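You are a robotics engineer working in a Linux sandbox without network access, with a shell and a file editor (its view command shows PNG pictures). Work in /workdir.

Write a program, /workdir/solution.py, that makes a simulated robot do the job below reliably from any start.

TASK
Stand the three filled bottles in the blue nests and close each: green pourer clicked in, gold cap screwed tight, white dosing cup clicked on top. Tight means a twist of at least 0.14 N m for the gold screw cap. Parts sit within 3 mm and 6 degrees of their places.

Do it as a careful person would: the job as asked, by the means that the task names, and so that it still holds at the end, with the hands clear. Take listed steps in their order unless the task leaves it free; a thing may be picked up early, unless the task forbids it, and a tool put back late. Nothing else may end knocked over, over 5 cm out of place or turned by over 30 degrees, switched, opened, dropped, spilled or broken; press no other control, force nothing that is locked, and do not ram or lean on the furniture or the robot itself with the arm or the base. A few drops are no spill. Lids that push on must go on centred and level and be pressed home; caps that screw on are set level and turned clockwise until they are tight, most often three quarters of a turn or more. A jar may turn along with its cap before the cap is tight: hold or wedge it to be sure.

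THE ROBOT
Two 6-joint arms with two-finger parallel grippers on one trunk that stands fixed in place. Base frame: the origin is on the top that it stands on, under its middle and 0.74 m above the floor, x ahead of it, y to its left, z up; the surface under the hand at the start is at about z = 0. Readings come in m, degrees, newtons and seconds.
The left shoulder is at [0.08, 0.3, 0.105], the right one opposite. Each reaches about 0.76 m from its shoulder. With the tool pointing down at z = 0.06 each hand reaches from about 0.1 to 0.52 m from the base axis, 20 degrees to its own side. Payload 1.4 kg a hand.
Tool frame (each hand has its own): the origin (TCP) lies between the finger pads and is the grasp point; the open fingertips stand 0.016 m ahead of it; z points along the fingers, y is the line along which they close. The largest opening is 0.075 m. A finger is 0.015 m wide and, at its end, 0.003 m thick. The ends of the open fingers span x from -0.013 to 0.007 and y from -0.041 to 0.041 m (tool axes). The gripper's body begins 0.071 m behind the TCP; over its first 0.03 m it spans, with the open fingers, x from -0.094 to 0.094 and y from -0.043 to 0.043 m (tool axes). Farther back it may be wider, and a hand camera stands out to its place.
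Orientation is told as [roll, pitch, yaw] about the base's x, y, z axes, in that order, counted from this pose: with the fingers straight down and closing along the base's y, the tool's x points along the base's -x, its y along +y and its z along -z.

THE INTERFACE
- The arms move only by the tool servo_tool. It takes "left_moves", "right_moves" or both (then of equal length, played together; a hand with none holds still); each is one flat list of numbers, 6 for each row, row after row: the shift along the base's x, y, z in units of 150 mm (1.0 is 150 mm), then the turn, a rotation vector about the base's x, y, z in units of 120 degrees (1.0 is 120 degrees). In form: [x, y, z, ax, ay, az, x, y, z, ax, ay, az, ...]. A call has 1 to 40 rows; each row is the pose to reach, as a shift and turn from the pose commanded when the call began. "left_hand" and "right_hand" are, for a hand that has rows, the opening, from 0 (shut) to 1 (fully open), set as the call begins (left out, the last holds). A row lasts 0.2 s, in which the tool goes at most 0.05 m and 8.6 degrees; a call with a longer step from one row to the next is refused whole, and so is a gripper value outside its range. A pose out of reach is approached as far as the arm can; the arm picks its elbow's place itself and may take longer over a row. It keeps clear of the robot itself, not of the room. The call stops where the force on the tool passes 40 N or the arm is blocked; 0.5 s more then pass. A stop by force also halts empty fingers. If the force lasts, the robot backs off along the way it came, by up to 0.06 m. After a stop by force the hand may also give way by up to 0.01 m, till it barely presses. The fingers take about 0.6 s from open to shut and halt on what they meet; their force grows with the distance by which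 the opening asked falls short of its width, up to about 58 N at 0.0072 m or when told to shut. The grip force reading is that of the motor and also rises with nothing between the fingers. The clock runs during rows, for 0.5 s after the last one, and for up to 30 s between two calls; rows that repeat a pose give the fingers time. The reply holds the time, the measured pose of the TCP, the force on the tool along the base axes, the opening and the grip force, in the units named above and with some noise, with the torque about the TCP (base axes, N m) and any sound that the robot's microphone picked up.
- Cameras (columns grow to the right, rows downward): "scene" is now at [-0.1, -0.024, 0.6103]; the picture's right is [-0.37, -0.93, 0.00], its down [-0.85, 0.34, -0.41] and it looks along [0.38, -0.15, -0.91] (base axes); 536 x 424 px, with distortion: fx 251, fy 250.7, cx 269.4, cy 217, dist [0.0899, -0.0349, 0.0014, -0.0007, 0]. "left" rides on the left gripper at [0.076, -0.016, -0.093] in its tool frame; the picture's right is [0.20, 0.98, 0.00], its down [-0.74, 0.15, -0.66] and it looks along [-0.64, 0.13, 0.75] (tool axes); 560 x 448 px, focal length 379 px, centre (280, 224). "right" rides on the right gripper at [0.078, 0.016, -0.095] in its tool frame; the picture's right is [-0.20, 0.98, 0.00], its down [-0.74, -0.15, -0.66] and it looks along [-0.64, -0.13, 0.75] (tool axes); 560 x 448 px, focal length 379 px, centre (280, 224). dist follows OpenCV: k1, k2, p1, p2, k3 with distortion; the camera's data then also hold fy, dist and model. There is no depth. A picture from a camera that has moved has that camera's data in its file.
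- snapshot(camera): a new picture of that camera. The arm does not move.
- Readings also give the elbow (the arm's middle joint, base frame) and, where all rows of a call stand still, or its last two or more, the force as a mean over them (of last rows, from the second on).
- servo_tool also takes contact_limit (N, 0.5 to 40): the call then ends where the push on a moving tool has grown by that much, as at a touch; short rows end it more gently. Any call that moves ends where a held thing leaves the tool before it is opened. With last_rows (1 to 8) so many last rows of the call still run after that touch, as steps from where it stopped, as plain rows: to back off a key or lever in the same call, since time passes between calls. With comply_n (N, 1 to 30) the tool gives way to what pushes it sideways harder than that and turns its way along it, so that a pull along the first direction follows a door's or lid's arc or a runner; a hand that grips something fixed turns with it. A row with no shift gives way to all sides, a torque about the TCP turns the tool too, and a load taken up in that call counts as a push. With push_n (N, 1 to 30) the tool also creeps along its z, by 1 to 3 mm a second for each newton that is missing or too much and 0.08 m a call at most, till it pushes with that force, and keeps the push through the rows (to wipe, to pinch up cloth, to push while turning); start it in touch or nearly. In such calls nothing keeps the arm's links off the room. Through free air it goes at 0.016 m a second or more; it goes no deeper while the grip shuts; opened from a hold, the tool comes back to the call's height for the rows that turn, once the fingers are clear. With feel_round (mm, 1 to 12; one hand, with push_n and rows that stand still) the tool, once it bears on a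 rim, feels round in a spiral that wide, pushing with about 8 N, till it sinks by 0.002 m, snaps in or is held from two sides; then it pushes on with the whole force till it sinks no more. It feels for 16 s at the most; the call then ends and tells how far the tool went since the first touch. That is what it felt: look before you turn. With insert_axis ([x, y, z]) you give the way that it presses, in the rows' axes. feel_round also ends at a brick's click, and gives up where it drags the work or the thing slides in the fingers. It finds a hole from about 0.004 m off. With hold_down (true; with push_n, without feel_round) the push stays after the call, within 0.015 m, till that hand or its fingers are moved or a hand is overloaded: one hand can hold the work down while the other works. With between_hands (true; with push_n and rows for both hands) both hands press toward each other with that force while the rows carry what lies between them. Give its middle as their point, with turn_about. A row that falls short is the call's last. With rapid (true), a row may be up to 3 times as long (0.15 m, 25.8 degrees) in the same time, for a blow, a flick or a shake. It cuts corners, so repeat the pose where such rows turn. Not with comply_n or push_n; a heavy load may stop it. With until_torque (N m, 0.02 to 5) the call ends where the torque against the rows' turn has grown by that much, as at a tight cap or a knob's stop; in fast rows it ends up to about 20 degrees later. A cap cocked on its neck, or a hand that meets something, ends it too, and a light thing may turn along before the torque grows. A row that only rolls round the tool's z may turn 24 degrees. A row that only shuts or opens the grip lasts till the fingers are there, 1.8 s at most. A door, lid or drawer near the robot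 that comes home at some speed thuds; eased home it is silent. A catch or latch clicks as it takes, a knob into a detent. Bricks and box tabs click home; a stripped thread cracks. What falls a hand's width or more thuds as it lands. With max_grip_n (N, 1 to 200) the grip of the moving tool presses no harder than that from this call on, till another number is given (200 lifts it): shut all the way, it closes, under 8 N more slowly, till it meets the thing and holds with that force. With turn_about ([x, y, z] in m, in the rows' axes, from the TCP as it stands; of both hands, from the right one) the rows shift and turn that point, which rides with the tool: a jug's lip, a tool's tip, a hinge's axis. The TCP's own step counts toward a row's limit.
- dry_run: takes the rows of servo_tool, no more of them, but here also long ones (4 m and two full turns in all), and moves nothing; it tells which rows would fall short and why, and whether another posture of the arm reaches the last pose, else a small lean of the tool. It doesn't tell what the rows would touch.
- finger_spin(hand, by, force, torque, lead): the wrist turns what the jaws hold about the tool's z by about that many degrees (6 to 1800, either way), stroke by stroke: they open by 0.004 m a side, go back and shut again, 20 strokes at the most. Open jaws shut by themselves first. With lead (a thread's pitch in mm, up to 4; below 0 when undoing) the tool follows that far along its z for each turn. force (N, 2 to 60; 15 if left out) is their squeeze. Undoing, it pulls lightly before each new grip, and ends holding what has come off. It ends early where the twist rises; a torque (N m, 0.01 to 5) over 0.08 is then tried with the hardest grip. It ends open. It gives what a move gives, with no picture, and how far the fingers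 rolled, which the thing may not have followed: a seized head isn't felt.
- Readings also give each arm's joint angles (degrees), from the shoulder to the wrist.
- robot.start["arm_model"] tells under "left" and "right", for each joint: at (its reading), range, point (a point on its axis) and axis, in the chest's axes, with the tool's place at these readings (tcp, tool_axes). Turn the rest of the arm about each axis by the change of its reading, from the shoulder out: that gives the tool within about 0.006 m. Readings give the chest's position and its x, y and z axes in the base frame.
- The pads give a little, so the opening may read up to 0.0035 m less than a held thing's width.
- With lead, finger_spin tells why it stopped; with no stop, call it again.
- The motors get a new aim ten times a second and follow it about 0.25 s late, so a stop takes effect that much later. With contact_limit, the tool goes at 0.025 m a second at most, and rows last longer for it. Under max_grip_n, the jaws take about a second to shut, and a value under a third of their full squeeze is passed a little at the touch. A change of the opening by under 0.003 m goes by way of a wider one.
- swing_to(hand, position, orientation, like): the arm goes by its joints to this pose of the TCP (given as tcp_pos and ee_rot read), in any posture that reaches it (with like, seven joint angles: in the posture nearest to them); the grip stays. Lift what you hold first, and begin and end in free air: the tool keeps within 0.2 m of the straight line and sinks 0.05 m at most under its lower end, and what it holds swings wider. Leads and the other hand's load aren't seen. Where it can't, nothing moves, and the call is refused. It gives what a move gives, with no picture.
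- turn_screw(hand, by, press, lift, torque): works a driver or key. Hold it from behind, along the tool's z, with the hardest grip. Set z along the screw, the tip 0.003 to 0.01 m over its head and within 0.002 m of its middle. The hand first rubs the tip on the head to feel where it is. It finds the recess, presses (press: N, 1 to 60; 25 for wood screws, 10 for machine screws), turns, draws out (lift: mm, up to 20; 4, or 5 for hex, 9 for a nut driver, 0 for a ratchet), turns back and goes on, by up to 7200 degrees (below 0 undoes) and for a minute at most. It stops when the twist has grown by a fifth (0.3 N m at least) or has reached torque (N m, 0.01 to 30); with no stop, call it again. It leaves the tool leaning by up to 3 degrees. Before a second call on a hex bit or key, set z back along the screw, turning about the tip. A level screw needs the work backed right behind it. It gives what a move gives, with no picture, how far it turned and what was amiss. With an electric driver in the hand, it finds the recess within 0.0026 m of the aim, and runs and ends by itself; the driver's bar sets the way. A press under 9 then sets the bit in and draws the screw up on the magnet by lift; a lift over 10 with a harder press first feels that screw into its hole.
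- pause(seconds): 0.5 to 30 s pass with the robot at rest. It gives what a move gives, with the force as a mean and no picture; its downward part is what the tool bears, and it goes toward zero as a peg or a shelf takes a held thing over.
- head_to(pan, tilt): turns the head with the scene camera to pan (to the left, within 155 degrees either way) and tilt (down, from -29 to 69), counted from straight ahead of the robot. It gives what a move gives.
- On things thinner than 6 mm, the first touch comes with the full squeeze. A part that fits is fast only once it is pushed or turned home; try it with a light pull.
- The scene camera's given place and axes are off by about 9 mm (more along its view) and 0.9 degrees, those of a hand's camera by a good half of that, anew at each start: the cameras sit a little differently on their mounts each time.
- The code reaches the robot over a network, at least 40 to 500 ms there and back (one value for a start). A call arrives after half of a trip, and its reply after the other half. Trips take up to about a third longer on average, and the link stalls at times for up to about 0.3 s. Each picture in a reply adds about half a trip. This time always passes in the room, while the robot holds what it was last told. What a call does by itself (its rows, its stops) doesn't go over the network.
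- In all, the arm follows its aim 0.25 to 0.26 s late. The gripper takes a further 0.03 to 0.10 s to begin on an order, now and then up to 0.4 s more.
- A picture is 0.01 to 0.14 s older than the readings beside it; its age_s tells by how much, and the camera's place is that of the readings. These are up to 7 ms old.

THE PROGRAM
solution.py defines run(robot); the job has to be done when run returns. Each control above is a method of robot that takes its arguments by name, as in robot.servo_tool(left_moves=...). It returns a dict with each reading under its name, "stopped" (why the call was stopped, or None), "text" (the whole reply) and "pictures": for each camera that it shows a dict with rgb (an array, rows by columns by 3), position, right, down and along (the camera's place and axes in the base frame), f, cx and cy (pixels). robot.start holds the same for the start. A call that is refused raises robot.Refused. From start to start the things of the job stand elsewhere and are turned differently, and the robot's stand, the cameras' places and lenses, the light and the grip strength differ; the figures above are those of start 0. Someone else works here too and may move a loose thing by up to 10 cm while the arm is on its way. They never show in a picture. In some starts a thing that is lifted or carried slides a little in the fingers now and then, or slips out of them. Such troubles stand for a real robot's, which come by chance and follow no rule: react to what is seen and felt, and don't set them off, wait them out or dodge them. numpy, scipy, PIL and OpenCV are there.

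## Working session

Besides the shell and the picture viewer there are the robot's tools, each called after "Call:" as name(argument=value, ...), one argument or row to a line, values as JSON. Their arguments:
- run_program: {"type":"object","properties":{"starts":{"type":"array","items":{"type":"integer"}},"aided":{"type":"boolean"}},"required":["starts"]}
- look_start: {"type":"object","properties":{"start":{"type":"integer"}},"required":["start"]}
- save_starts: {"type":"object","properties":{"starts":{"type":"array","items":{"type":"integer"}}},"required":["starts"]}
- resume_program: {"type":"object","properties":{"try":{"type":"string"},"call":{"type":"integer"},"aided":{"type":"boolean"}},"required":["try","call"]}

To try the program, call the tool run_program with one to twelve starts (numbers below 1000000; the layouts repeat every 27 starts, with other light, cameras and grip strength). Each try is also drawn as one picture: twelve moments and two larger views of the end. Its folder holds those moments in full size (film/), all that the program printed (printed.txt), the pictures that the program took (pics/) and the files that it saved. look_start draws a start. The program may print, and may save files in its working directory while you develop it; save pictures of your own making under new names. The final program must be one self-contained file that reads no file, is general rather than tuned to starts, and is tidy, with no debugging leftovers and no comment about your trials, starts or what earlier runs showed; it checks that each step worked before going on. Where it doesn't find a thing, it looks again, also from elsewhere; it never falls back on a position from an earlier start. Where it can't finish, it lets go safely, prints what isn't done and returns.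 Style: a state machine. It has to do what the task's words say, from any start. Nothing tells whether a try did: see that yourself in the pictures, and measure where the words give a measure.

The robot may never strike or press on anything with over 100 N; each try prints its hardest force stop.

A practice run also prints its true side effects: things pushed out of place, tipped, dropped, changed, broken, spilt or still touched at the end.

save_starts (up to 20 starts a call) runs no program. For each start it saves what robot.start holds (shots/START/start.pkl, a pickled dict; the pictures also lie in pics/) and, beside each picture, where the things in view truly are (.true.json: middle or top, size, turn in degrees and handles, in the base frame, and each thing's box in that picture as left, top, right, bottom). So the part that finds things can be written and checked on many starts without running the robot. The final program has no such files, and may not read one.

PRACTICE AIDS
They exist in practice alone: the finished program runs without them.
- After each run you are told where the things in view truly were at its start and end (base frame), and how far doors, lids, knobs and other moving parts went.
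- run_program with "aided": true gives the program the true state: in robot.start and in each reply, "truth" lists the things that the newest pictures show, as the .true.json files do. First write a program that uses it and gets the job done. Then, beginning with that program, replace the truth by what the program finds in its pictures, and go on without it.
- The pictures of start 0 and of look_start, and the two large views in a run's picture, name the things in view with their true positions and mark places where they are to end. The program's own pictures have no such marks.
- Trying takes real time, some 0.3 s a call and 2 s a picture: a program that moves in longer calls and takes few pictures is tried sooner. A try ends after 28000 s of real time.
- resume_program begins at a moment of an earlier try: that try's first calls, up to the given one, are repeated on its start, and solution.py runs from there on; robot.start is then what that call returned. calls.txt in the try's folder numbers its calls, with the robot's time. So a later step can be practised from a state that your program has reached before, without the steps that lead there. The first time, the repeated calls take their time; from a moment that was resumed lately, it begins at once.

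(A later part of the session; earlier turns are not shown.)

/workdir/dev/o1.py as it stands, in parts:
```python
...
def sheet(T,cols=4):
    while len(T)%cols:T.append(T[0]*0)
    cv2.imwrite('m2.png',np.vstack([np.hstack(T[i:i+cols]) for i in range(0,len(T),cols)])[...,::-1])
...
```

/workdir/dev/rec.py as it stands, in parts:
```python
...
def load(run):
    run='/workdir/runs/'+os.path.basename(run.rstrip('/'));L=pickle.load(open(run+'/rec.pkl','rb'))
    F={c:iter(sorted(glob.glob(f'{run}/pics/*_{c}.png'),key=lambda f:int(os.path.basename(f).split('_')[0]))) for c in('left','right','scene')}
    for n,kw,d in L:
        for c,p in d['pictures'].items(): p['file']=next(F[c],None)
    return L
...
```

```bash
cd /workdir && cat src/p4_arm.py
```

```text
from p3_calib import *  # build: drop


# ---------------------------------------------------------------- moving

FULL_OPENING = 0.075
RING, CRUISE = 0.2, 0.17  # radius and height at which the hand swings round its base


class Halt(Exception):
    """A move ended early or could not be made."""


class Arm:
    """One arm. Poses are true ones, as the calibration has them; joint vectors are the motors' readings."""

    def __init__(self, robot, hand):
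        self.robot, self.hand, self.chain = robot, hand, Chain(hand)
        self.calibration = Calibration(self.chain, hand, robot.start)
        self.snaps = 0
        self.read(robot.start)
        self.aim, self.trim = self.q, np.zeros(6)

    def read(self, reply):
        self.q = self.chain.joints(*read_pose(reply, self.hand))
        self.opening = reply[self.hand + "_opening"]
        self.wrench = np.r_[reply[self.hand + "_wrist_force"], reply[self.hand + "_wrist_torque"]]
        self.snaps += len(re.findall(r"heard:.*(?:snap|click)", reply.get("text", "")))

    @property
    def pose(self):
        return self.calibration.tool(self.q)

    def snapshot(self):
        data = self.robot.snapshot(camera=self.hand)["pictures"][self.hand]
        picture = Picture(data)
        picture.q = self.calibration.joints_of(data)
        self.calibration.hide_fingers(picture, self.opening)
        return picture

    def rows(self, path):
        (start, facing), (places, rots) = self.chain.pose(self.aim), self.chain.pose(np.asarray(path))
        rows = np.c_[(places - start) / 0.15, turn_between(rots, facing) / rad(120)]
        return {self.hand + "_moves": rows.ravel().tolist()}

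    def paced(self, path, step, angle):
        """How many steps of this length or angle each point of a path of joint vectors lies from its start."""
        places, rots = self.chain.pose(path)
        turns = norm(turn_between(rots[1:], rots[:-1]), axis=1)
        return np.r_[0, np.cumsum(np.maximum(norm(np.diff(places, axis=0), axis=1) / step, turns / angle) + 1e-9)]

    def play(self, path, step=0.03):
        """Go through the joint vectors, easing in and out, at most step metres a row."""
        path = finer(np.vstack([self.aim, path]))
        if not np.isfinite(path).all():
            raise Halt("a pose is out of reach")
        marks = self.paced(path, step, rad(8))
        pieces = int(marks[-1] / 25) + 1
        ease = np.linspace(0, 1, int(1.5 * marks[-1] / pieces) + 2)[1:]
        for piece in range(pieces):
            rows = along(path, marks, (piece + ease ** 2 * (3 - 2 * ease)) * marks[-1] / pieces)
            self.send(np.vstack([rows, rows[-1]]))

    def send(self, path, **options):
        reply = self.robot.servo_tool(**self.rows(path), **options)
        self.read(reply)
        self.aim = path[-1]
        trouble = reply["stopped"] or next((line for line in reply["text"].splitlines() if "out of reach" in line), None)
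        if trouble:
            self.aim = self.q - self.chain.jacobian(self.q) @ self.wrench / JOINT_STIFFNESS
            self.trim = np.zeros(6)
            raise Halt(trouble)

    def grip(self, opening, force=None):
        options = {self.hand + "_hand": min(opening / FULL_OPENING, 1.0)}
        if force:
            options["max_grip_n"] = force
        self.send([self.aim] * (6 if force else 3), **options)

    def first_short(self, path):
        """The index of the first of at most 40 joint vectors that the robot would not reach, or None."""
        try:
            text = self.robot.dry_run(**self.rows(path))["text"]
        except self.robot.Refused:
            return 0
        short = re.search(r"fall short: rows? (\d+)", text)
        return int(short[1]) - 1 if short else None

    def accepts(self, path):
        path = finer(np.vstack([self.aim, path]))
        marks = self.paced(path, 0.04, rad(20))
        return self.first_short(along(path, marks, np.linspace(0, marks[-1], min(int(marks[-1]) + 3, 41))[1:])) is None

    def travel(self, legs, step=0.03):
        """Play free moves; where the arm comes to rest then tells what it has really been told."""
        self.trim = np.zeros(6)
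        for leg in legs:
            self.play(leg, step)
            self.aim = self.aim + 0.3 * (self.q - self.aim)

    def loaded(self, tcp, rot, force):
        """The aim at which the soft joints hold the tool in this pose and press with this force."""
        q = self.calibration.joints_for(tcp, rot)
        return q + self.trim + self.chain.jacobian(q)[:, :3] @ force / JOINT_STIFFNESS

    def move(self, tcp, rot, force=(0, 0, 0), step=0.01):
        self.play([self.loaded(tcp, rot, force)], step)

    def settle(self, tcp, rot, tolerance=0.0005):
        """Move to a pose in free air, and trim the aim until the readings agree with it."""
        self.move(tcp, rot)
        for _ in range(3):
            if norm((self.pose[0] - tcp) * [1, 1, 0.5]) < tolerance:
                return
            self.correct(tcp, rot)
            self.move(tcp, rot)

    def correct(self, tcp, rot):
        self.trim = np.clip(self.trim + self.calibration.joints_for(tcp, rot) - self.q, -rad(2), rad(2))

    def reach(self, tcp, rot, most_lean=0.0):
        """Joints for poses, the tool leaning outward as little as it must; NaN where that isn't enough."""
        tcp, rot = np.asarray(tcp), np.asarray(rot)
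        swing = about(2, self.chain.bearing(tcp)[1])
        best = np.full(np.broadcast_shapes(tcp.shape[:-1], rot.shape[:-2]) + (6,), np.nan)
        for lean in np.arange(most_lean, -1e-9, -rad(2)):
            q = self.calibration.joints_for(tcp, swing @ about(1, -lean) @ np.swapaxes(swing, -1, -2) @ rot)
            best = np.where(within_limits(q)[..., None], q, best)
        return best


def finer(path, angle=rad(3)):
    counts = np.nan_to_num(np.abs(np.diff(path, axis=0)).max(1) / angle).astype(int) + 1
    return np.vstack([path[:1]] + [np.linspace(a, b, n + 1)[1:] for a, b, n in zip(path, path[1:], counts)])


def along(path, marks, wanted):
    return np.stack([np.interp(wanted, marks, joint) for joint in path.T], -1)


# ---------------------------------------------------------------- keeping clear

# Spheres (x, y, z, radius) in tool axes; for the fingers, y counts from the pad's face.
FINGER_SPHERES = np.array([(1, 2, 11, 6), (-1, 3, -4, 9), (-8, 7, -24, 15), (-17, 12, -52, 22)]) * 1e-3
HAND_SPHERES = np.array([(x, y, -96, 25) for x in (-70, -35, 0, 35, 70) for y in (-19, 19)]
                        + [(78, 0, -130, 40), (-44, 0, -130, 45), (-44, 0, -170, 45)]) * 1e-3
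MAST_FOOT, MAST_TOP, MAST_RADIUS = np.zeros(3), np.array([-0.1, 0.0, 0.6]), 0.033


class Planner:
    """Finds ways for an arm among upright cylinders, each (x, y, radius, top), and past the robot's mast."""

    def __init__(self, arm, cylinders, opening, load=()):
        self.arm, self.chain = arm, arm.chain
        fixed = [(0, 0, 0.048, 0.06), (*(self.chain.base[:2] * [1, -1]), 0.07, 0.45)]
        self.cylinders = np.array(list(cylinders) + fixed)
        fingers = [(FINGER_SPHERES + [0, opening / 2, 0, 0]) * [1, side, 1, 1] for side in (1, -1)]
        self.spheres = np.vstack([*fingers, HAND_SPHERES, np.reshape(load, (-1, 4))])

    def clearance(self, path):
        """The least gap along a path of joint vectors; -1 if a part of it is out of reach."""
        if not np.isfinite(path).all():
            return -1.0
        q = finer(np.asarray(path), rad(2))
        tcp, rot = self.arm.calibration.tool(q)
        _, elbow, wrist, _ = self.chain.links(q + self.arm.calibration.error(q))[0]
        shares = np.linspace(0, 1, 6)[:, None]
        centres = np.concatenate([tcp[:, None] + self.spheres[:, :3] @ np.swapaxes(rot, 1, 2),
                                  elbow[:, None] * shares + wrist[:, None] * (1 - shares)], 1)
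        radii = np.r_[self.spheres[:, 3], np.full(len(shares), 0.04)]
        aside = norm(centres[..., None, :2] - self.cylinders[:, :2], axis=-1) - self.cylinders[:, 2]
        over = centres[..., 2:] - self.cylinders[:, 3]
        things = np.hypot(np.maximum(aside, 0), np.maximum(over, 0)).min(-1)
        mast = norm(np.cross(centres - MAST_FOOT, unit(MAST_TOP - MAST_FOOT)), axis=-1) - MAST_RADIUS
        return (np.minimum(things, mast) - radii).min()

    def waypoint(self, q, pitch, radius=None, height=CRUISE):
        """Joints for the hand, turned as it is at q, at cruising height and if given at another radius."""
        tcp, rot = self.arm.calibration.tool(q)
        own_radius, azimuth = self.chain.bearing(tcp)
        place = self.chain.polar(radius or own_radius, azimuth, max(height, tcp[2]) if radius is None else height)
        return self.arm.reach(place, tool_down(np.arctan2(-rot[0, 1], rot[1, 1]), pitch), rad(16))

    def route(self, goal, pitch=0.0, wanted=0.015):
        """Legs from where the arm is to the goal's joints: straight if near, else up, in, round and out."""
        start = self.arm.q
        ends = self.arm.calibration.tool(np.array([start, goal]))[0]
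        near = norm((ends[1] - ends[0])[:2]) < 0.13 and abs(start[5] - goal[5]) < rad(100)
        ways = [[goal]] if near else []
        over = [self.waypoint(q, pitch) for q in (start, goal)]
        if near:
            ways.append([*over, goal])
        for height in (CRUISE, CRUISE + 0.02):
            for radius in (RING, RING - 0.03, RING + 0.04):
                ring = [self.waypoint(q, pitch, radius, height) for q in (start, goal)]
                for rise, sink in ((1, 1), (0, 1), (1, 0), (0, 0)):
                    ways.append(over[:rise] + ring + over[1:1 + sink] + [goal])
        enough = min(wanted, self.clearance([start, start]) - 0.002, self.clearance([goal, goal]) - 0.002)
        best, best_gap = None, min(enough, 0.003)
        for way in ways:
            gap = self.clearance([start] + way)
            if gap >= enough:
                return way
            if gap > best_gap:
                best, best_gap = way, gap
        return best
```

```bash
cd /workdir && sed -n 1,290p src/p5_job.py
```

```text
from p4_arm import *  # build: drop


# ---------------------------------------------------------------- the job

class Part:
    """How a kind of part is handled. Lengths are in mm: the TCP's height over the foot and the width when
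    held, and the foot's height where it first touches its place, where it has gone in, and where it ends."""

    def __init__(self, name, shape, hold, width, entry, inside, seat, squeeze, press, snaps=False):
        self.name, self.shape, self.kind = name, shape, shape.kind
        self.hold, self.width, self.entry, self.inside, self.seat = np.array([hold, width, entry, inside, seat]) * 1e-3
        self.squeeze, self.press, self.snaps = squeeze, press, snaps


STEPS = [Part("bottle", WHOLE_BOTTLE, 50, 34, 32, 12, 8, squeeze=30, press=2),
         Part("pourer", SHAPES["pourer"], 28, 20.2, 101, 97.5, 92, squeeze=30, press=11, snaps=True),
         Part("screw cap", SHAPES["cap"], 22, 26.6, 110, 96.5, 94, squeeze=200, press=4),
         Part("dosing cup", SHAPES["cup"], 25, 33, 113.5, 94, 89.5, squeeze=30, press=15, snaps=True)]
BOTTLE, POURER, CAP, CUP = STEPS
CAP_HOME = 0.0895
TIGHT = 0.25  # N m, well over the twist asked for because the reading is rough
NESTS = 3
# Offsets in mm, along the hand's x and y, at which a part that stays on the rim is tried again.
PECKS = np.array([(0, 0), (0, 0), (1.3, 0), (-1.3, 0), (0, 1.2), (0, -1.2), (2.6, 0), (-2.6, 0)]) * 1e-3
# Views as (radius, azimuth, height, hand's turn, pitch), for the right arm; they mirror for the left.
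SURVEY = ([(0.19, azimuth, 0.165, 0, 0) for azimuth in np.linspace(-95, 95, 9)]
          + [(0.21, azimuth, 0.16, -80, 0) for azimuth in (70, 35, 0, -35)]
          + [(0.21, azimuth, 0.16, 80, 0) for azimuth in (-70, -35, 0, 35)]
          + [(0.21, 35, 0.19, 20, -15), (0.21, -50, 0.19, -20, -15)])
SEARCH = [(radius, azimuth, height, turned, pitch) for azimuth in range(-105, 106, 15)
          for radius, height, turned, pitch in ((0.2, 0.19, 0, -15), (0.17, 0.16, 0, 0))] + SURVEY[9:17]


class Lost(Exception):
    """The part is no longer in the hand."""


class Held:
    """A part in the hand: its foot and axis in the camera's axes, kept up to date from pictures."""

    def __init__(self, part, calibration, fit, floor, pitch):
        self.part, self.calibration, self.pitch, self.axis = part, calibration, pitch, fit.axis
        self.origin = calibration.place_of(fit, floor)
        place, axes = calibration.camera(fit.picture.q)
        self.foot = (self.origin - place) @ axes
        self.scale = norm(self.middle) / norm(fit.middle)

    @property
    def middle(self):
        return self.foot + self.axis * self.part.shape.middle

    def in_tool(self):
        place, axes = self.calibration.mount()
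        return place + axes @ self.foot, axes @ self.axis

    def spheres(self):
        (foot, axis), shape = self.in_tool(), self.part.shape
        return [(*(foot + axis * z), shape.radius) for z in np.arange(0.6 * shape.radius, shape.height, 0.015)]

    def gauge(self, picture):
        """Follow any sliding in the fingers; false if the part isn't seen."""
        fits = [Fit(picture, self.part.shape, self.foot - self.axis * slid, self.axis) for slid in (0, 0.004, 0.009, -0.004)]
        fit = max(fits, key=lambda fit: fit.match + 0.05 * (fit is fits[0]))
        if fit.match < 0.45:
            return False
        moved = norm(np.cross(unit(fit.middle), self.middle)) ** 2
        share = moved / (moved + 0.001 ** 2)
        distance = share * self.scale * norm(fit.middle) + (1 - share) * norm(self.middle)
        self.foot = unit(fit.middle) * distance - self.axis * self.part.shape.middle
        return True

    def pose(self, foot, yaw):
        """The tool's pose that stands the part upright on this spot."""
        own_foot, axis = self.in_tool()
        rot = tool_down(yaw, self.pitch)
        rot = turn(np.cross(rot @ axis, UP)) @ rot
        return foot - rot @ own_foot, rot

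    def height(self, arm):
        tcp, rot = arm.pose
        return (tcp + rot @ self.in_tool()[0])[2]


class Job:
    """The state machine. Each state is a method that returns the next one, or None at the end."""

    def __init__(self, robot):
        self.arms = [Arm(robot, hand) for hand in ("right", "left")]
        self.arms.sort(key=lambda arm: -blue_near(robot.start["pictures"]["scene"], arm.chain))
        self.things, self.nests, self.notes = [], [], []
        self.part = self.target = self.nest = self.held = self.yaw = None
        self.tries = {part: 0 for part in STEPS}
        self.given_up = set()

    @property
    def arm(self):
        return self.arms[0]

    @property
    def calibration(self):
        return self.arm.calibration

    def run(self):
        state, mishaps = self.survey, 0
        while state and mishaps < 25:
            try:
                trace(self, state)  # build: drop
                state = state()
            except (Halt, Lost) as trouble:
                print(f"{state.__name__}: {trouble}")
                state, mishaps = self.recover, mishaps + 1
        self.report()

    # ------------------------------------------------------------ knowledge

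    def loose(self, kind=None):
        return [thing for thing in self.things if not thing.gone and thing.kind != "nest" and kind in (None, thing.kind)]

    def open_nests(self, part):
        return [nest for nest in self.nests if len(nest.stack) == STEPS.index(part) and nest not in self.given_up]

    def planner(self, opening, without=None):
        cylinders = [(*thing.foot[:2], thing.shape.radius, thing.foot[2] + thing.shape.height)
                     for thing in self.loose() + self.nests if thing is not without]
        cylinders += [(*nest.foot[:2], 0.018, nest.stack[-1].seat + nest.stack[-1].shape.height)
                      for nest in self.nests if nest.stack and nest is not without]
        return Planner(self.arm, cylinders, opening, self.held.spheres() if self.held else ())

    def observe(self):
        """Take a picture and bring the map up to date with it; things that should show but don't are dropped."""
        picture = self.arm.snapshot()
        fits = [fit for fit in self.calibration.detect(picture, 0.06) if fit.shape.kind == "nest" or all(
            norm((self.calibration.place_of(fit) - nest.foot)[:2]) > 0.03 for nest in self.nests)]
        gather(self.calibration, fits, self.things, 0.01)
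        place, axes = self.calibration.camera(picture.q)
        standing = [(thing.foot, thing.shape) for thing in self.loose() if thing.kind != "bottle"]
        standing += [(thing.foot, WHOLE_BOTTLE) for thing in self.loose("bottle") + [n for n in self.nests if n.stack]]
        for thing in self.loose():
            core = (solid(thing.shape.core, thing.foot, UP) - place) @ axes
            if thing.fits[-1].picture is picture:
                thing.doubt = 0
            elif 0.05 < core[:, 2].min() < 0.4 and picture.shows(picture.project(core)).mean() > 0.95:
                nearer = [(solid(np.concatenate(shape.pieces), foot, UP) - place) @ axes for foot, shape in standing
                          if norm(foot - place) < norm(thing.foot - place) - 0.005]
                hidden = picture.covered([body for body in nearer if body[:, 2].min() > 0.02])
                thing.doubt += picture.shows(picture.project(core), hidden).mean() > 0.9
                thing.gone = thing.doubt >= min(len(thing.fits), 2)
        self.calibration.adjust(self.things)
        return picture

    def find_on_nest(self, picture, part):
        """Where the thing stands that this part goes on or in: the nest, or the bottle in it."""
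        place, axes = self.calibration.camera(picture.q)
        bodies = [(solid(piece, self.nest.foot * [1, 1, 0] + UP * z, UP) - place) @ axes
                  for done in self.nest.stack[1:] for piece in done.shape.pieces for z in (done.seat, CAP_HOME)]
        if self.held:
            bodies += [solid(piece, self.held.foot, self.held.axis) for piece in self.held.part.shape.pieces]
        shape, floor = (SHAPES["nest"], 0.0) if part is BOTTLE else (SHAPES["bottle"], BOTTLE.seat)
        fit = self.calibration.refit(picture, shape, np.r_[self.nest.foot[:2], floor], picture.covered(bodies, 4))
        foot = self.calibration.place_of(fit)
        trace(self, "target", fit, foot)  # build: drop
        return foot * [1, 1, 0] if fit.good(0.15) and norm((foot - self.nest.foot)[:2]) < 0.007 else None

    # ------------------------------------------------------------ moves

    def view(self, arm, radius, azimuth, height, turned, pitch):
        azimuth, turned = rad(azimuth) * -arm.chain.side, rad(turned) * -arm.chain.side
        return arm.reach(arm.chain.polar(radius, azimuth, height), tool_down(azimuth + turned, rad(pitch)), rad(12))

    def go(self, goal, then=(), opening=None):
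        """Travel to the goal's joints if there is a clear way there, and on through then; false if not."""
        pitch = self.held.pitch if self.held else 0.0
        legs = self.planner(opening or self.arm.opening).route(goal, pitch)
        if legs is None or not self.arm.accepts([*legs, *then]):
            return False
        if opening:
            self.arm.grip(opening)
        self.arm.travel([[q] for q in legs], 0.022 if self.held else 0.035)
        return True

    def rise(self, height):
        """Straight up, as far toward this height as the arm gets."""
        tcp, rot = self.arm.pose
        heights = np.linspace(0, max(height - tcp[2], 0), 9)[1:]
        column = self.arm.reach(tcp + np.outer(heights, UP), rot, rad(12))
        column = column[np.cumprod(np.isfinite(column[:, 0])) > 0]
        if len(column):
            self.arm.play(column + self.arm.trim, 0.015)

    def check_grip(self):
        if self.arm.opening < self.held.part.width - 0.006:
            self.held = None
            raise Lost(f"the {self.part.name} has left the hand")

    # ------------------------------------------------------------ states

    def survey(self):
        """Look round with the arm next to the nests, which also calibrates it."""
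        for arm in self.arms:
            azimuth = deg(arm.chain.bearing(arm.pose[0])[1]) * -arm.chain.side
            arm.travel([[self.view(arm, arm.chain.bearing(arm.pose[0])[0], azimuth, 0.15, 0, 0)],
                        [self.view(arm, 0.19, azimuth, 0.165, 0, 0)]])
        for _ in self.arms:
            arm, idle = self.arms
            idle.travel([[self.view(idle, 0.19, -75, 0.165, 0, 0)]])
            pictures = []
            for view in SURVEY:
                arm.travel([[self.view(arm, *view)]], 0.035)
                pictures.append(arm.snapshot())
            arm.calibration.learn_mount(pictures, arm.opening)
            for picture in pictures:
                arm.calibration.hide_fingers(picture, arm.opening)
            self.things = map_out(arm.calibration, pictures)
            self.nests = sorted((thing for thing in self.things if thing.kind == "nest"), key=lambda nest: -len(nest.fits))[:NESTS]
            if len(self.nests) > 1:
                break
            self.arms.reverse()
        return self.choose

    def choose(self):
        """Settle on the next kind of part and the one of them to take."""
        self.nests += [thing for thing in self.things if thing.kind == "nest" and thing not in self.nests][:NESTS - len(self.nests)]
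        self.part = next((part for part in STEPS if self.open_nests(part)), None)
        if self.part is None:
            return self.withdraw
        self.tries[self.part] += 1
        if self.tries[self.part] > 12:
            self.given_up.update(self.open_nests(self.part))
            return self.choose
        return self.search if self.lacking() else self.approach

    def lacking(self):
        return len(self.nests) < NESTS or len(self.loose(self.part.kind)) < len(self.open_nests(self.part))

    def search(self):
        """Look from more places, beginning near where such a part was last seen, until none is missing."""
        missed = [thing for thing in self.things if thing.kind == self.part.kind]
        last = self.target.foot if self.target in missed else missed[0].foot if missed else self.arm.pose[0]
        azimuth = deg(self.arm.chain.bearing(last)[1]) * -self.arm.chain.side
        for view in sorted(SEARCH, key=lambda view: abs(view[1] + 0.5 * view[3] - azimuth)):
            if self.go(self.view(self.arm, *view), opening=FULL_OPENING):
                self.observe()
                if not self.lacking():
                    break
        if not self.loose(self.part.kind):
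            self.given_up.update(self.open_nests(self.part))
            return self.choose
        return self.approach

    def column(self, foot, yaw, pitch):
        """Joints from above a part down to the grasp."""
        heights = self.part.hold + np.linspace(0.075 if self.part is BOTTLE else 0.06, 0, 7)
        return self.arm.reach(foot + np.outer(heights, UP), tool_down(yaw, pitch), rad(12))

    def grasps(self, thing):
        """Ways to take a thing, each (cost, yaw, pitch): upright fingers and wide gaps are best."""
        planner = self.planner(self.part.width + 0.026, without=thing)
        radius, azimuth = self.arm.chain.bearing(thing.foot)
        farther = self.arm.chain.polar(radius + 0.006, azimuth, thing.foot[2] + self.part.hold + 0.004)
        ways = []
        for pitch in (0, -10, -20, -30, -40):
            for turned in range(-105, 106, 15):
                yaw = azimuth + rad(turned)
                if np.isfinite(self.arm.reach(farther, tool_down(yaw, rad(pitch)))).all():
                    gap = planner.clearance(self.column(thing.foot, yaw, rad(pitch)))
                    if gap > 0.003:
                        ways.append((3 * abs(pitch) + 0.25 * abs(turned) + 4e3 * max(0.015 - gap, 0), yaw, rad(pitch)))
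        return ways

    def approach(self):
        """Go above the part that is easiest to take, and look at it."""
        ways = [(cost + 200 * self.arm.chain.bearing(thing.foot)[0] + 60 * thing.doubt + 60 / len(thing.fits), yaw, pitch, thing)
                for thing in self.loose(self.part.kind) for cost, yaw, pitch in self.grasps(thing)]
        for _, self.yaw, self.pitch, self.target in sorted(ways, key=lambda way: way[0])[:40]:
            column = self.column(self.target.foot, self.yaw, self.pitch)
            if self.go(column[0], column[1:], self.part.width + 0.026):
                break
        else:
            raise Halt(f"no clear way to a {self.part.name}")
        picture = self.observe()
        if self.target.fits[-1].picture is not picture:
            self.target.gone = True
            return self.choose
        return self.pick

    def pick(self):
        """Come down round the part, centre on it by eye, grip it, note how it sits in the hand, and lift."""
        part, arm, thing = self.part, self.arm, self.target
        foot = self.calibration.place_of(thing.fits[-1], thing.shape.floor)
```

```bash
cd /workdir && sed -n 290,540p src/p5_job.py
```

```text
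        foot = self.calibration.place_of(thing.fits[-1], thing.shape.floor)
        column = self.column(foot, self.yaw, self.pitch)
        if self.planner(arm.opening, without=thing).clearance(column) < 0.002:
            return self.choose
        arm.play(column, 0.015)
        rot = tool_down(self.yaw, self.pitch)
        fit = self.calibration.refit(arm.snapshot(), part.shape, foot, level=False)
        trace(self, "grasp", fit, foot)  # build: drop
        if fit.match < 0.5:
            thing.gone = True
            self.rise(foot[2] + part.hold + 0.07)
            return self.choose
        floor = thing.shape.floor if self.calibration.place_of(fit)[2] > 0.001 else 0.0
        foot = self.calibration.place_of(fit, floor)
        arm.settle(foot + UP * part.hold, rot, 0.0008)
        arm.grip(0, part.squeeze)
        fit = self.calibration.refit(arm.snapshot(), part.shape, foot, level=False)
        trace(self, "gripped", fit, foot)  # build: drop
        thing.gone = True
        if fit.match < 0.5 or abs(arm.opening - part.width) > 0.003:
            raise Lost(f"the {part.name} isn't properly in the fingers")
        self.held = Held(part, self.calibration, fit, floor, self.pitch)
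        self.rise(foot[2] + part.hold + 0.07)
        return self.carry

    def carry(self):
        """Take the part to just above a nest that waits for it, with the hand turned so that it has room there."""
        arm, chain = self.arm, self.arm.chain
        self.check_grip()
        nests = sorted(self.open_nests(self.part), key=lambda nest: chain.bearing(nest.foot)[0], reverse=bool(self.held.pitch))
        for self.nest in nests:
            radius, azimuth = chain.bearing(self.nest.foot)
            planner = self.planner(self.part.width + 0.014, without=self.nest)
            for inward in (0.012, 0.005, 0.0):
                for turned in sorted(np.arange(-90, 91, 7.5), key=lambda turned: abs(turned - 12 * chain.side)):
                    self.yaw = azimuth + rad(turned)
                    feet = [(radius, self.part.entry + 0.012), (radius - inward, self.part.entry), (radius - inward, self.part.seat)]
                    path = np.array([arm.reach(*self.held.pose(chain.polar(r, azimuth, z), self.yaw)) for r, z in feet])
                    if planner.clearance(path) > 0.005 and self.go(path[0], path[1:]):
                        return self.insert
        return self.set_down

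    def align(self, peck):
        """Bring the part's foot just over its place, going by pictures that show both."""
        spot, seen = self.nest.foot * [1, 1, 0], False
        for _ in range(4):
            self.check_grip()
            picture = self.arm.snapshot()
            if not self.held.gauge(picture):
                return None
            found = self.find_on_nest(picture, self.part)
            spot, seen = (spot, seen) if found is None else (found, True)
            goal = spot + tool_down(self.yaw)[:, :2] @ peck
            tcp, rot = self.held.pose(goal + UP * (self.part.entry + 0.003), self.yaw)
            trace(self, "align", tcp)  # build: drop
            if norm((tcp - self.arm.pose[0]) * [1, 1, 0.3]) < 0.0005:
                break
            self.arm.settle(tcp, rot, 0.0004)
        return goal if seen else None

    def lower(self, spot):
        """Let the part down in steps, wiggling it where it catches; true once it has gone in."""
        part, arm, held = self.part, self.arm, self.held
        height, wiggles = part.entry, 2
        while height > part.seat - 0.001:
            height = max(height - 0.0045, part.seat - 0.001)
            arm.move(*held.pose(spot + UP * height, self.yaw), step=0.004)
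            trace(self, "lower", height)  # build: drop
            while held.height(arm) > max(height + 0.003, part.inside):
                if not wiggles:
                    return False
                wiggles -= 1
                self.wiggle(spot + UP * (held.height(arm) - 0.004))
                trace(self, "wiggled", height)  # build: drop
        return True

    def wiggle(self, foot):
        """Twist the lightly pressed part to and fro while its foot goes round a small spiral."""
        share = np.linspace(0, 1, 25)[1:]
        spiral = 0.003 * np.sin(np.pi * share)[:, None] * np.c_[np.cos(4 * np.pi * share), np.sin(4 * np.pi * share), 0 * share]
        for twist in rad([8, 4, 0]):
            yaws = self.yaw - twist * np.sin(6 * np.pi * share)
            path = [self.arm.loaded(*self.held.pose(foot + offset, yaw), np.zeros(3)) for offset, yaw in zip(spiral, yaws)]
            if self.arm.first_short(path) is None:
                return self.arm.send(path + path[-1:])

    def insert(self):
        """Put the part in its place and press it home; where it stays on the rim, lift it and try again."""
        part, arm = self.part, self.arm
        for peck in PECKS:
            spot = self.align(peck)
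            if spot is not None and self.lower(spot):
                break
            arm.move(*self.held.pose(self.nest.foot * [1, 1, 0] + UP * (part.entry + 0.008), self.yaw))
        else:
            return self.set_down
        self.snaps_before = arm.snaps
        tcp, rot = self.held.pose(spot + UP * part.seat, self.yaw)
        for strength in (1, 1.6):
            arm.move(tcp, rot, -UP * part.press * strength, 0.005)
            trace(self, "pressed", strength)  # build: drop
            if arm.snaps > self.snaps_before or not part.snaps:
                break
        arm.move(np.r_[tcp[:2], arm.pose[0][2]], rot)
        arm.grip(part.width + 0.016)
        self.held = None
        self.rise(part.seat + part.shape.height + 0.028)
        return self.inspect

    def height_on_nest(self, part, expected):
        """How high the foot of a part on the nest's axis is, or None if it doesn't show there."""
        picture = self.arm.snapshot()
        below = self.find_on_nest(picture, part) if part is not BOTTLE else None
        centre = self.nest.foot * [1, 1, 0] if below is None else below
        shape = MOUNTED.get(part.kind, SHAPES[part.kind])
        fits = [self.calibration.refit(picture, shape, centre + UP * (expected + extra)) for extra in (0, 0.005)]
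        fit = max(fits, key=lambda fit: fit.match)
        eye, middle = self.calibration.camera(picture.q)[0], self.calibration.place_of(fit) + UP * shape.middle
        ray = middle - eye
        nearest = eye + ray * ((centre - eye)[:2] @ ray[:2]) / (ray[:2] @ ray[:2])
        trace(self, "mounted", fit, nearest - UP * shape.middle, centre)  # build: drop
        return nearest[2] - shape.middle if fit.match > 0.4 and norm((nearest - centre)[:2]) < 0.003 else None

    def inspect(self):
        """See that the part sits where it should."""
        self.nest.stack.append(self.part)
        height = self.height_on_nest(self.part, self.part.seat)
        if height is None or abs(height - self.part.seat) > 0.003:
            self.notes.append(f"a {self.part.name} doesn't look seated")
        return self.screw if self.part is CAP else self.choose

    def screwing_aim(self, tcp, yaw, press, side):
        """The aim that presses on the cap and, to wedge the bottle in its nest, leans it away from the arm's base."""
        outward = about(2, self.arm.chain.bearing(tcp)[1])[:, 0] * (side > 0)
        rot = turn(np.cross(UP, outward) * rad(4)) @ tool_down(yaw)
        return self.arm.loaded(tcp + 0.006 * outward, rot, side * outward - press * UP)

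    def stroke_range(self, tcp, loads):
        """The highest and lowest yaw, from the present one, through which the hand can turn under these loads."""
        ends = []
        for sense in (1, -1):
            yaws, count = self.yaw + sense * rad(np.arange(0, 200, 5)), 40
            for load in loads:
                path = np.array([self.screwing_aim(tcp, yaw, *load) for yaw in yaws[:count]])
                count = int(np.cumprod(within_limits(path)).sum())
                short = self.arm.first_short(path[:count]) if count else None
                count = max(count if short is None else short - 1, 1)
            ends.append(yaws[count - 1])
        return ends

    def screw(self):
        """Turn the cap down stroke by stroke, pressing so that the bottle stays put; then wedge it and pull tight."""
        arm = self.arm
        centre = self.find_on_nest(arm.snapshot(), CAP)
        tcp = (self.nest.foot * [1, 1, 0] if centre is None else centre) + UP * (CAP_HOME + CAP.hold + 0.002)
        arm.settle(tcp, tool_down(self.yaw), 0.0008)
        high, low = self.stroke_range(tcp, [(0, 0), (20, 0)])
        wedge_high, wedge_low = self.stroke_range(tcp, [(0, 0), (20, 16)])
        trace(self, "range", high, low, wedge_high, wedge_low)  # build: drop
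        turned = 0.0
        while turned < rad(560) and high - low > rad(8):
            stroke = min(high - low, rad(190))
            self.stroke(tcp, (high + low + stroke) / 2, [stroke], 0)
            turned += stroke
        stroke = min(wedge_high - wedge_low, rad(60))
        start = np.clip(arm.chain.bearing(tcp)[1] + stroke / 2, wedge_low + stroke, wedge_high)
        twists = []
        for side in (13, 14, 16, 16, 16, 16, 16, 16):
            twists += self.stroke(tcp, start, [stroke / 4] * 4, side)
            if sorted(twists)[-2] > TIGHT:
                break
        else:
            self.notes.append("a screw cap wasn't felt to be tight")
        self.rise(CAP_HOME + CAP.shape.height + 0.028)
        height = self.height_on_nest(CAP, CAP_HOME)
        if height is None or height > CAP_HOME + 0.0025:
            self.notes.append("a screw cap doesn't look screwed down")
        return self.choose

    def stroke(self, tcp, start, turns, side):
        """Grip the cap at the start yaw, turn it clockwise in parts, and let go; returns the twist after each."""
        arm = self.arm
        arm.play([self.screwing_aim(tcp, yaw, 0, 0) for yaw in np.linspace(self.yaw, start, 30)])
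        self.yaw, twists = start, []
        arm.grip(0, CAP.squeeze)
        if abs(arm.opening - CAP.width) > 0.003:
            raise Lost("the screw cap isn't between the fingers")
        arm.play([self.screwing_aim(tcp, start, 20, side)], 0.012)
        for angle in turns:
            arm.play([self.screwing_aim(tcp, yaw, 20, side) for yaw in np.linspace(self.yaw, self.yaw - angle, 30)])
            self.yaw -= angle
            twists.append(arm.wrench[5])
            trace(self, "turned", side)  # build: drop
        arm.play([self.screwing_aim(tcp, self.yaw, 0, 0)], 0.012)
        arm.grip(CAP.width + 0.016)
        return twists

    def set_down(self):
        """Stand the part back where it came from."""
        held, arm = self.held, self.arm
        azimuth = arm.chain.bearing(held.origin)[1]
        planner = self.planner(held.part.width + 0.016)
        for turned in sorted(range(-105, 106, 15), key=abs):
            tcp, rot = held.pose(held.origin, azimuth + rad(turned))
            column = arm.reach(tcp + np.outer(np.linspace(0.06, -0.001, 7), UP), rot, rad(12))
            if np.isfinite(arm.reach(tcp, rot)).all() and planner.clearance(column) > 0.003 and self.go(column[0], column[1:]):
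                arm.play(column, 0.008)
                arm.grip(held.part.width + 0.02)
                self.held = None
                self.rise(tcp[2] + 0.07)
                self.observe()
                return self.choose
        raise Halt("no clear way to set the part down")

    def recover(self):
        """After a mishap: take the load off, get clear, and carry on from what the hand holds."""
        arm = self.arm
        arm.play([arm.q], 0.01)
        if self.held and arm.opening < self.held.part.width - 0.006:
            self.held = None
        if not self.held:
            arm.grip(max(arm.opening, self.part.width + 0.02) if self.part else FULL_OPENING)
        self.rise(0.15)
        return self.carry if self.held else self.choose if self.things else self.survey

    def withdraw(self):
        azimuth = deg(self.arm.chain.bearing(self.arm.pose[0])[1]) * -self.arm.chain.side
        self.go(self.view(self.arm, RING, min(azimuth, -60), CRUISE, 0, 0))

    def report(self):
        for number in range(NESTS):
            done = len(self.nests[number].stack) if number < len(self.nests) else 0
            if done < len(STEPS):
                self.notes.append(f"nest {number + 1} lacks its " + ", ".join(part.name for part in STEPS[done:]))
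        print("Not done: " + "; ".join(self.notes) if self.notes else "All three bottles stand closed in their nests.")


def blue_near(scene, chain):
    """How many strongly blue pixels of the scene picture lie on the bench near an arm's base."""
    hue, saturation, value = cv2.split(cv2.cvtColor(scene["rgb"], cv2.COLOR_RGB2HSV))
    rows, columns = np.nonzero((hue > 97) & (hue < 116) & (saturation > 150) & (value > 90))
    place, axes = camera_pose(scene)
    rays = np.c_[(columns - scene["cx"]) / scene["f"], (rows - scene["cy"]) / scene["f"], np.ones(len(rows))] @ axes.T
    return np.sum(chain.bearing(place + rays * (0.025 - place[2]) / rays[:, 2:])[0] < 0.28)


def run(robot):
    Job(robot).run()
```

```bash
cd /workdir && cat dev/harness.py dev/replay.py dev/o1.py dev/rec.py
```

```text
"""Practice harness: runs src/ with tracing and a recorder."""
import sys,traceback,re;sys.path[:0]=['/workdir/dev','/workdir/src']
import numpy as np,p5_job as J
from p5_job import *
from rec import Rec,things
np.set_printoptions(precision=1,suppress=True,linewidth=200)
LOG=open('trace.txt','w');R=None
def truth_near(job,word,p):
    for n,kw,d in R.log[::-1]:
        T=[t for t in things(d) if word in t['name']]
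        if n=='snapshot':
            if not T:return ''
            t=min(T,key=lambda t:norm(np.array(t['centre'])-p));return f"T[{word} {t['centre']} yaw{t['yaw']:.0f} tilt{t['tilt']} z{t['foot_top_z'][0]}]"
    return ''
W=dict(bottle='amber',pourer='pourer',cap='gold',cup='dosing')
def trace(job,what,*a):
    arm=job.arm;tcp,rot=arm.pose;t=next((d['time_s'] for n,kw,d in R.log[::-1] if 'time_s' in d),0);o=''
    if callable(what): o=f"== {what.__name__} {job.part.name if job.part else ''} tcp{tcp*1e3} "+' '.join(f'{k}{len(job.loose(k))}' for k in W)
    elif what=='target': o=f"  target m{a[0].match:.2f} s{a[0].seen:.2f} rel nest {(a[1]-job.nest.foot)*1e3}"
    elif what in('grasp','gripped'):
        f=a[0];c=job.calibration;o=f"  {what} m{f.match:.2f} s{f.seen:.2f} free z {c.place_of(f)[2]*1e3:.1f} moved {(c.place_of(f,a[1][2])-a[1])*1e3} in tool {(c.place_of(f,a[1][2])-tcp)@rot*1e3} op {arm.opening} yaw {deg(job.yaw-arm.chain.bearing(tcp)[1]):.0f} pitch {deg(job.pitch):.0f} r {arm.chain.bearing(tcp)[0]:.3f}"
    elif what=='align': o=f"  align err(tool) {(a[0]-tcp)@rot*1e3} held {job.held.in_tool()[0]*1e3} sc{job.held.scale:.3f} yaw {deg(job.yaw-arm.chain.bearing(tcp)[1]):.0f} r {arm.chain.bearing(tcp)[0]:.3f} "+truth_near(job,W[job.part.kind],tcp)
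    elif what in('lower','wiggled','pressed'): o=f"  {what} {a[0]*1e3:.1f} foot {job.held.height(arm)*1e3:.1f} F{arm.wrench[:3]} snaps {arm.snaps}"
    elif what=='mounted': o=f"  mounted m{a[0].match:.2f} {(a[1]-a[2])*1e3} "+truth_near(job,W[job.part.kind],a[1])
    elif what=='range': o=f"  range {deg(np.array(a)-arm.chain.bearing(tcp)[1])}"
    elif what=='turned':
        o=f"  turned side {a[0]} yaw {deg(job.yaw):.0f} Tz {arm.wrench[5]:.2f} F{arm.wrench[:3]} z {tcp[2]*1e3:.1f}"
        if R.start.get('truth') and PEEK: R.snapshot(camera=arm.hand);o+=truth_near(job,'gold',tcp)+truth_near(job,'amber',tcp)
    else: o=f"  {what} {a}"
    print(f'{len(R.log)-1:4d} {t:5.0f} {o}',file=LOG,flush=True)
PEEK=False
J.trace=trace
def run(robot):
    global R
    R=Rec(robot)
    import builtins
    def both(*a,**k): builtins.print(*a,**k);builtins.print('!!',*a,file=LOG,flush=True)
    J.print=both
    try: J.run(R)
    except Exception: both(traceback.format_exc()[-1200:])
    for i,(n,kw,d) in enumerate(R.log):
        for l in d.get('text','').split('\n'):
            if l.startswith('heard') and 'snap' not in l: both('call',i,l)
    R.dump()
"""Replays a recorded run against the present code (only valid while the calls are the same)."""
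import sys,pickle,copy;sys.path[:0]=['/workdir/src']
import p5_job as J
from p5_job import *
from rec import *
class Done(BaseException):pass
class Fake:
    class Refused(Exception):pass
    def __init__(s,run,upto=1e9):
        s.L=load(run);s.i=0;s.upto=min(upto,len(s.L)-1);s.start=s.get(0)
    def get(s,i):
        d=s.L[i][2]
        for p in d['pictures'].values():p['rgb']=rgb(p)
        return d
    def __getattr__(s,n):
        def f(**kw):
            s.i+=1
            if s.i>s.upto or s.L[s.i][0]!=n:print('end at',s.i,n);raise Done
            if 'refused' in s.L[s.i][2]:raise s.Refused()
            return s.get(s.i)
        return f
if __name__=='__main__':
    R=Fake(sys.argv[1]);E=[];last=[None];snap=Arm.snapshot
    def sn(s): last[0]=snap(s);return last[0]
    Arm.snapshot=sn
    def trace(job,what,*a):
        if what=='turned' and R.L[R.i+1][0]=='snapshot':R.i+=1
        if what in('grasp','gripped','target','mounted','align'):
            p=last[0];E.append(dict(i=R.i,what=what,kind=job.part.kind,rgb=p.rgb.astype(np.uint8),q=p.q,op=job.arm.opening,cal=copy.deepcopy(job.calibration),
              foot=job.held.foot if what=='align' else a[0].foot,axis=job.held.axis if what=='align' else a[0].axis,truth=things(R.L[R.i][2]),nest=job.nest and job.nest.foot,held=job.held and (job.held.foot,job.held.axis),expect=a[1] if what[0]=='g' else None))
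    J.trace=trace
    try:J.run(R)
    except Done:pass
    pickle.dump(E,open('ev_'+sys.argv[1]+'.pkl','wb'));print(len(E))
from replay import *
def pic(e):
    x=Picture(dict(rgb=e['rgb'],f=379.3,cx=280,cy=224));x.q=e['q'];e['cal'].hide_fingers(x,e['op']);return x
def tile(x,sh,foot,axis,txt,size=400,draw=True):
    pts,_=outline(x,sh,foot,axis);uv=x.project(pts);c=(uv.min(0)+uv.max(0))/2;h=int(np.ptp(uv,axis=0).max()/2+18)
    im=x.rgb.astype(np.uint8).copy();im=cv2.resize(cv2.getRectSubPix(im,(2*h,2*h),tuple(c-.5)),(size,size),interpolation=cv2.INTER_CUBIC)
    for u,s in zip(uv[::2],x.shows(uv[::2])):
        if draw:cv2.circle(im,tuple((((u-c+h)*size/2/h-.5)*8).astype(int)),8,(255,0,0) if s else (255,255,0),-1,cv2.LINE_AA,3)
    cv2.putText(im,txt,(3,14),0,.5,(255,0,255),1);return im
def sheet(T,cols=4):
    while len(T)%cols:T.append(T[0]*0)
    cv2.imwrite('m2.png',np.vstack([np.hstack(T[i:i+cols]) for i in range(0,len(T),cols)])[...,::-1])
if __name__=='__main__':
    E=pickle.load(open('ev_021_start3.pkl','rb'));T=[]
    for i in (98,103,115,136,369,372,385,394,889,893,270,722):
        e=[e for e in E if e['i']==i and e['what']!='target'][0];sh=WHOLE_BOTTLE if e['kind']=='bottle' else SHAPES[e['kind']]
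        T.append(tile(pic(e),sh,e['foot'],e['axis'],f"{i} {e['what']}"))
    sheet(T)
"""Practice-only recorder: wraps the robot, logs calls and replies (pictures stay in pics/)."""
import pickle,copy,json,glob,os,cv2,numpy as np
def strip(d):
    d=dict(d);d['pictures']={c:{k:v for k,v in p.items() if k!='rgb'} for c,p in d.get('pictures',{}).items()};return d
class Rec:
    def __init__(s,robot): s._r=robot;s.start=robot.start;s.Refused=robot.Refused;s.log=[('start',{},strip(robot.start))]
    def __getattr__(s,n):
        def f(**kw):
            try: d=getattr(s._r,n)(**kw)
            except s.Refused as e: s.log.append((n,kw,dict(refused=str(e),pictures={})));raise
            s.log.append((n,kw,strip(d)));return d
        return f
    def dump(s): pickle.dump(s.log,open('rec.pkl','wb'))
def load(run):
    run='/workdir/runs/'+os.path.basename(run.rstrip('/'));L=pickle.load(open(run+'/rec.pkl','rb'))
    F={c:iter(sorted(glob.glob(f'{run}/pics/*_{c}.png'),key=lambda f:int(os.path.basename(f).split('_')[0]))) for c in('left','right','scene')}
    for n,kw,d in L:
        for c,p in d['pictures'].items(): p['file']=next(F[c],None)
    return L
def rgb(p): return cv2.imread(p['file'])[...,::-1].copy()
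def things(d):
    t=d.get('truth') or [];return t['things'] if isinstance(t,dict) else t
```

```bash
cd /workdir/dev && export OMP_NUM_THREADS=1 && ls ../runs | tail -30 | tr '\n' ' ' && python -c "
import pickle,collections
E=pickle.load(open('ev_021_start3.pkl','rb'))
for k in ('bottle','pourer','cap','cup'):
    print(k,[(e['i'],e['what'][:4]) for e in E if e['kind']==k and e['what']!='target'])
print(E[0]['truth'][0])
"; cat o2.py
```

```text
003_start8 005_start0 006_start0 007_start0 008_start0 009_start0 010_start0 011_start0 012_start0 013_start0 014_start0 015_start0 016_start0 017_start0 018_start15 018_start25 019_start1 019_start16 019_start20 019_start22 019_start26 019_start3 019_start5 019_start8 020_start3 021_start3 from o1 import *
E=pickle.load(open('ev_021_start3.pkl','rb'));T=[];C=[];D=[]
for i in (369,792,385,722,834):
    e=[e for e in E if e['i']==i and e['what']!='target'][0];sh=SHAPES[e['kind']];x=pic(e);b=cv2.GaussianBlur(x.balanced,(0,0),.6)
    T.append(tile(x,sh,e['foot'],e['axis'],f"{i}",320,False))
    x.rgb=np.repeat(np.clip(128+600*np.log((b[...,0]+b[...,1]+.1)/(2*b[...,2]+.1)),0,255)[...,None],3,2);C.append(tile(x,sh,e['foot'],e['axis'],"ratio",320,False))
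for i in (98,115,136,72,88):
    e=[e for e in E if e['i']==i and e['what']!='target'][0];x=pic(e);u=x.project(e['foot']+e['axis']*.003)
    D.append(cv2.resize(cv2.getRectSubPix(e['rgb'],(130,130),tuple(u)),(320,320),interpolation=cv2.INTER_CUBIC))
sheet(T+C+D,5)Traceback (most recent call last):
  File "<string>", line 3, in <module>
    E=pickle.load(open('ev_021_start3.pkl','rb'))
ModuleNotFoundError: No module named 'p3_calib'
```

```bash
cd /workdir/dev && export OMP_NUM_THREADS=1 && python -c "
from o1 import *
E=pickle.load(open('ev_021_start3.pkl','rb'))
for k in ('bottle','pourer','cap','cup'):
    print(k,' '.join(f\"{e['i']}{e['what'][:3]}\" for e in E if e['kind']==k and e['what']!='target'))
print(E[0]['truth'][0])
T=[]
for i in (72,98,369,385,722,889):
    e=[e for e in E if e['i']>=i][0];T.append(e['rgb'])
sheet(T,3)
"
```

```text
bottle 53gra 57gri 67ali 72ali 77ali 88mou 98gra 103gri 111ali 115ali 123ali 128ali 131ali 136ali 151mou 161gra 165gri 173ali 178ali 183ali 186ali 193ali 197ali 202ali 207ali 224mou
pourer 234gra 240gri 248ali 252ali 260mou 270gra 285gra 289gri 297ali 302ali 307ali 309ali 317mou 327gra 333gri 341ali 344ali 348ali 351ali 359mou
cap 369gra 372gri 380ali 385ali 389ali 394ali 406ali 411ali 416ali 421ali 435ali 439ali 449ali 454ali 464ali 469ali 473ali 483ali 488ali 493ali 503ali 508ali 513ali 518ali 528ali 533ali 542mou 611gra 615gri 623ali 628ali 633ali 643ali 647ali 652ali 656ali 666ali 671ali 676ali 680ali 691ali 696ali 701ali 705ali 722mou 782mou 792gra 798gri 806ali 810ali 812ali 817ali 834mou
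cup 889gra 893gri 905ali 911ali 916ali 919ali 924ali 936mou 946gra 950gri 958ali 963ali 968ali 973ali 988mou 998gra 1004gri 1012ali 1015ali 1020ali 1025ali 1040ali 1043ali 1046ali 1051ali 1068mou
{'name': 'filled amber bottle', 'centre': [0.117, -0.085, 0.047], 'size': [0.035, 0.035, 0.093], 'yaw': -105.0, 'tilt': 0, 'foot_top_z': [0.0, 0.093]}
```

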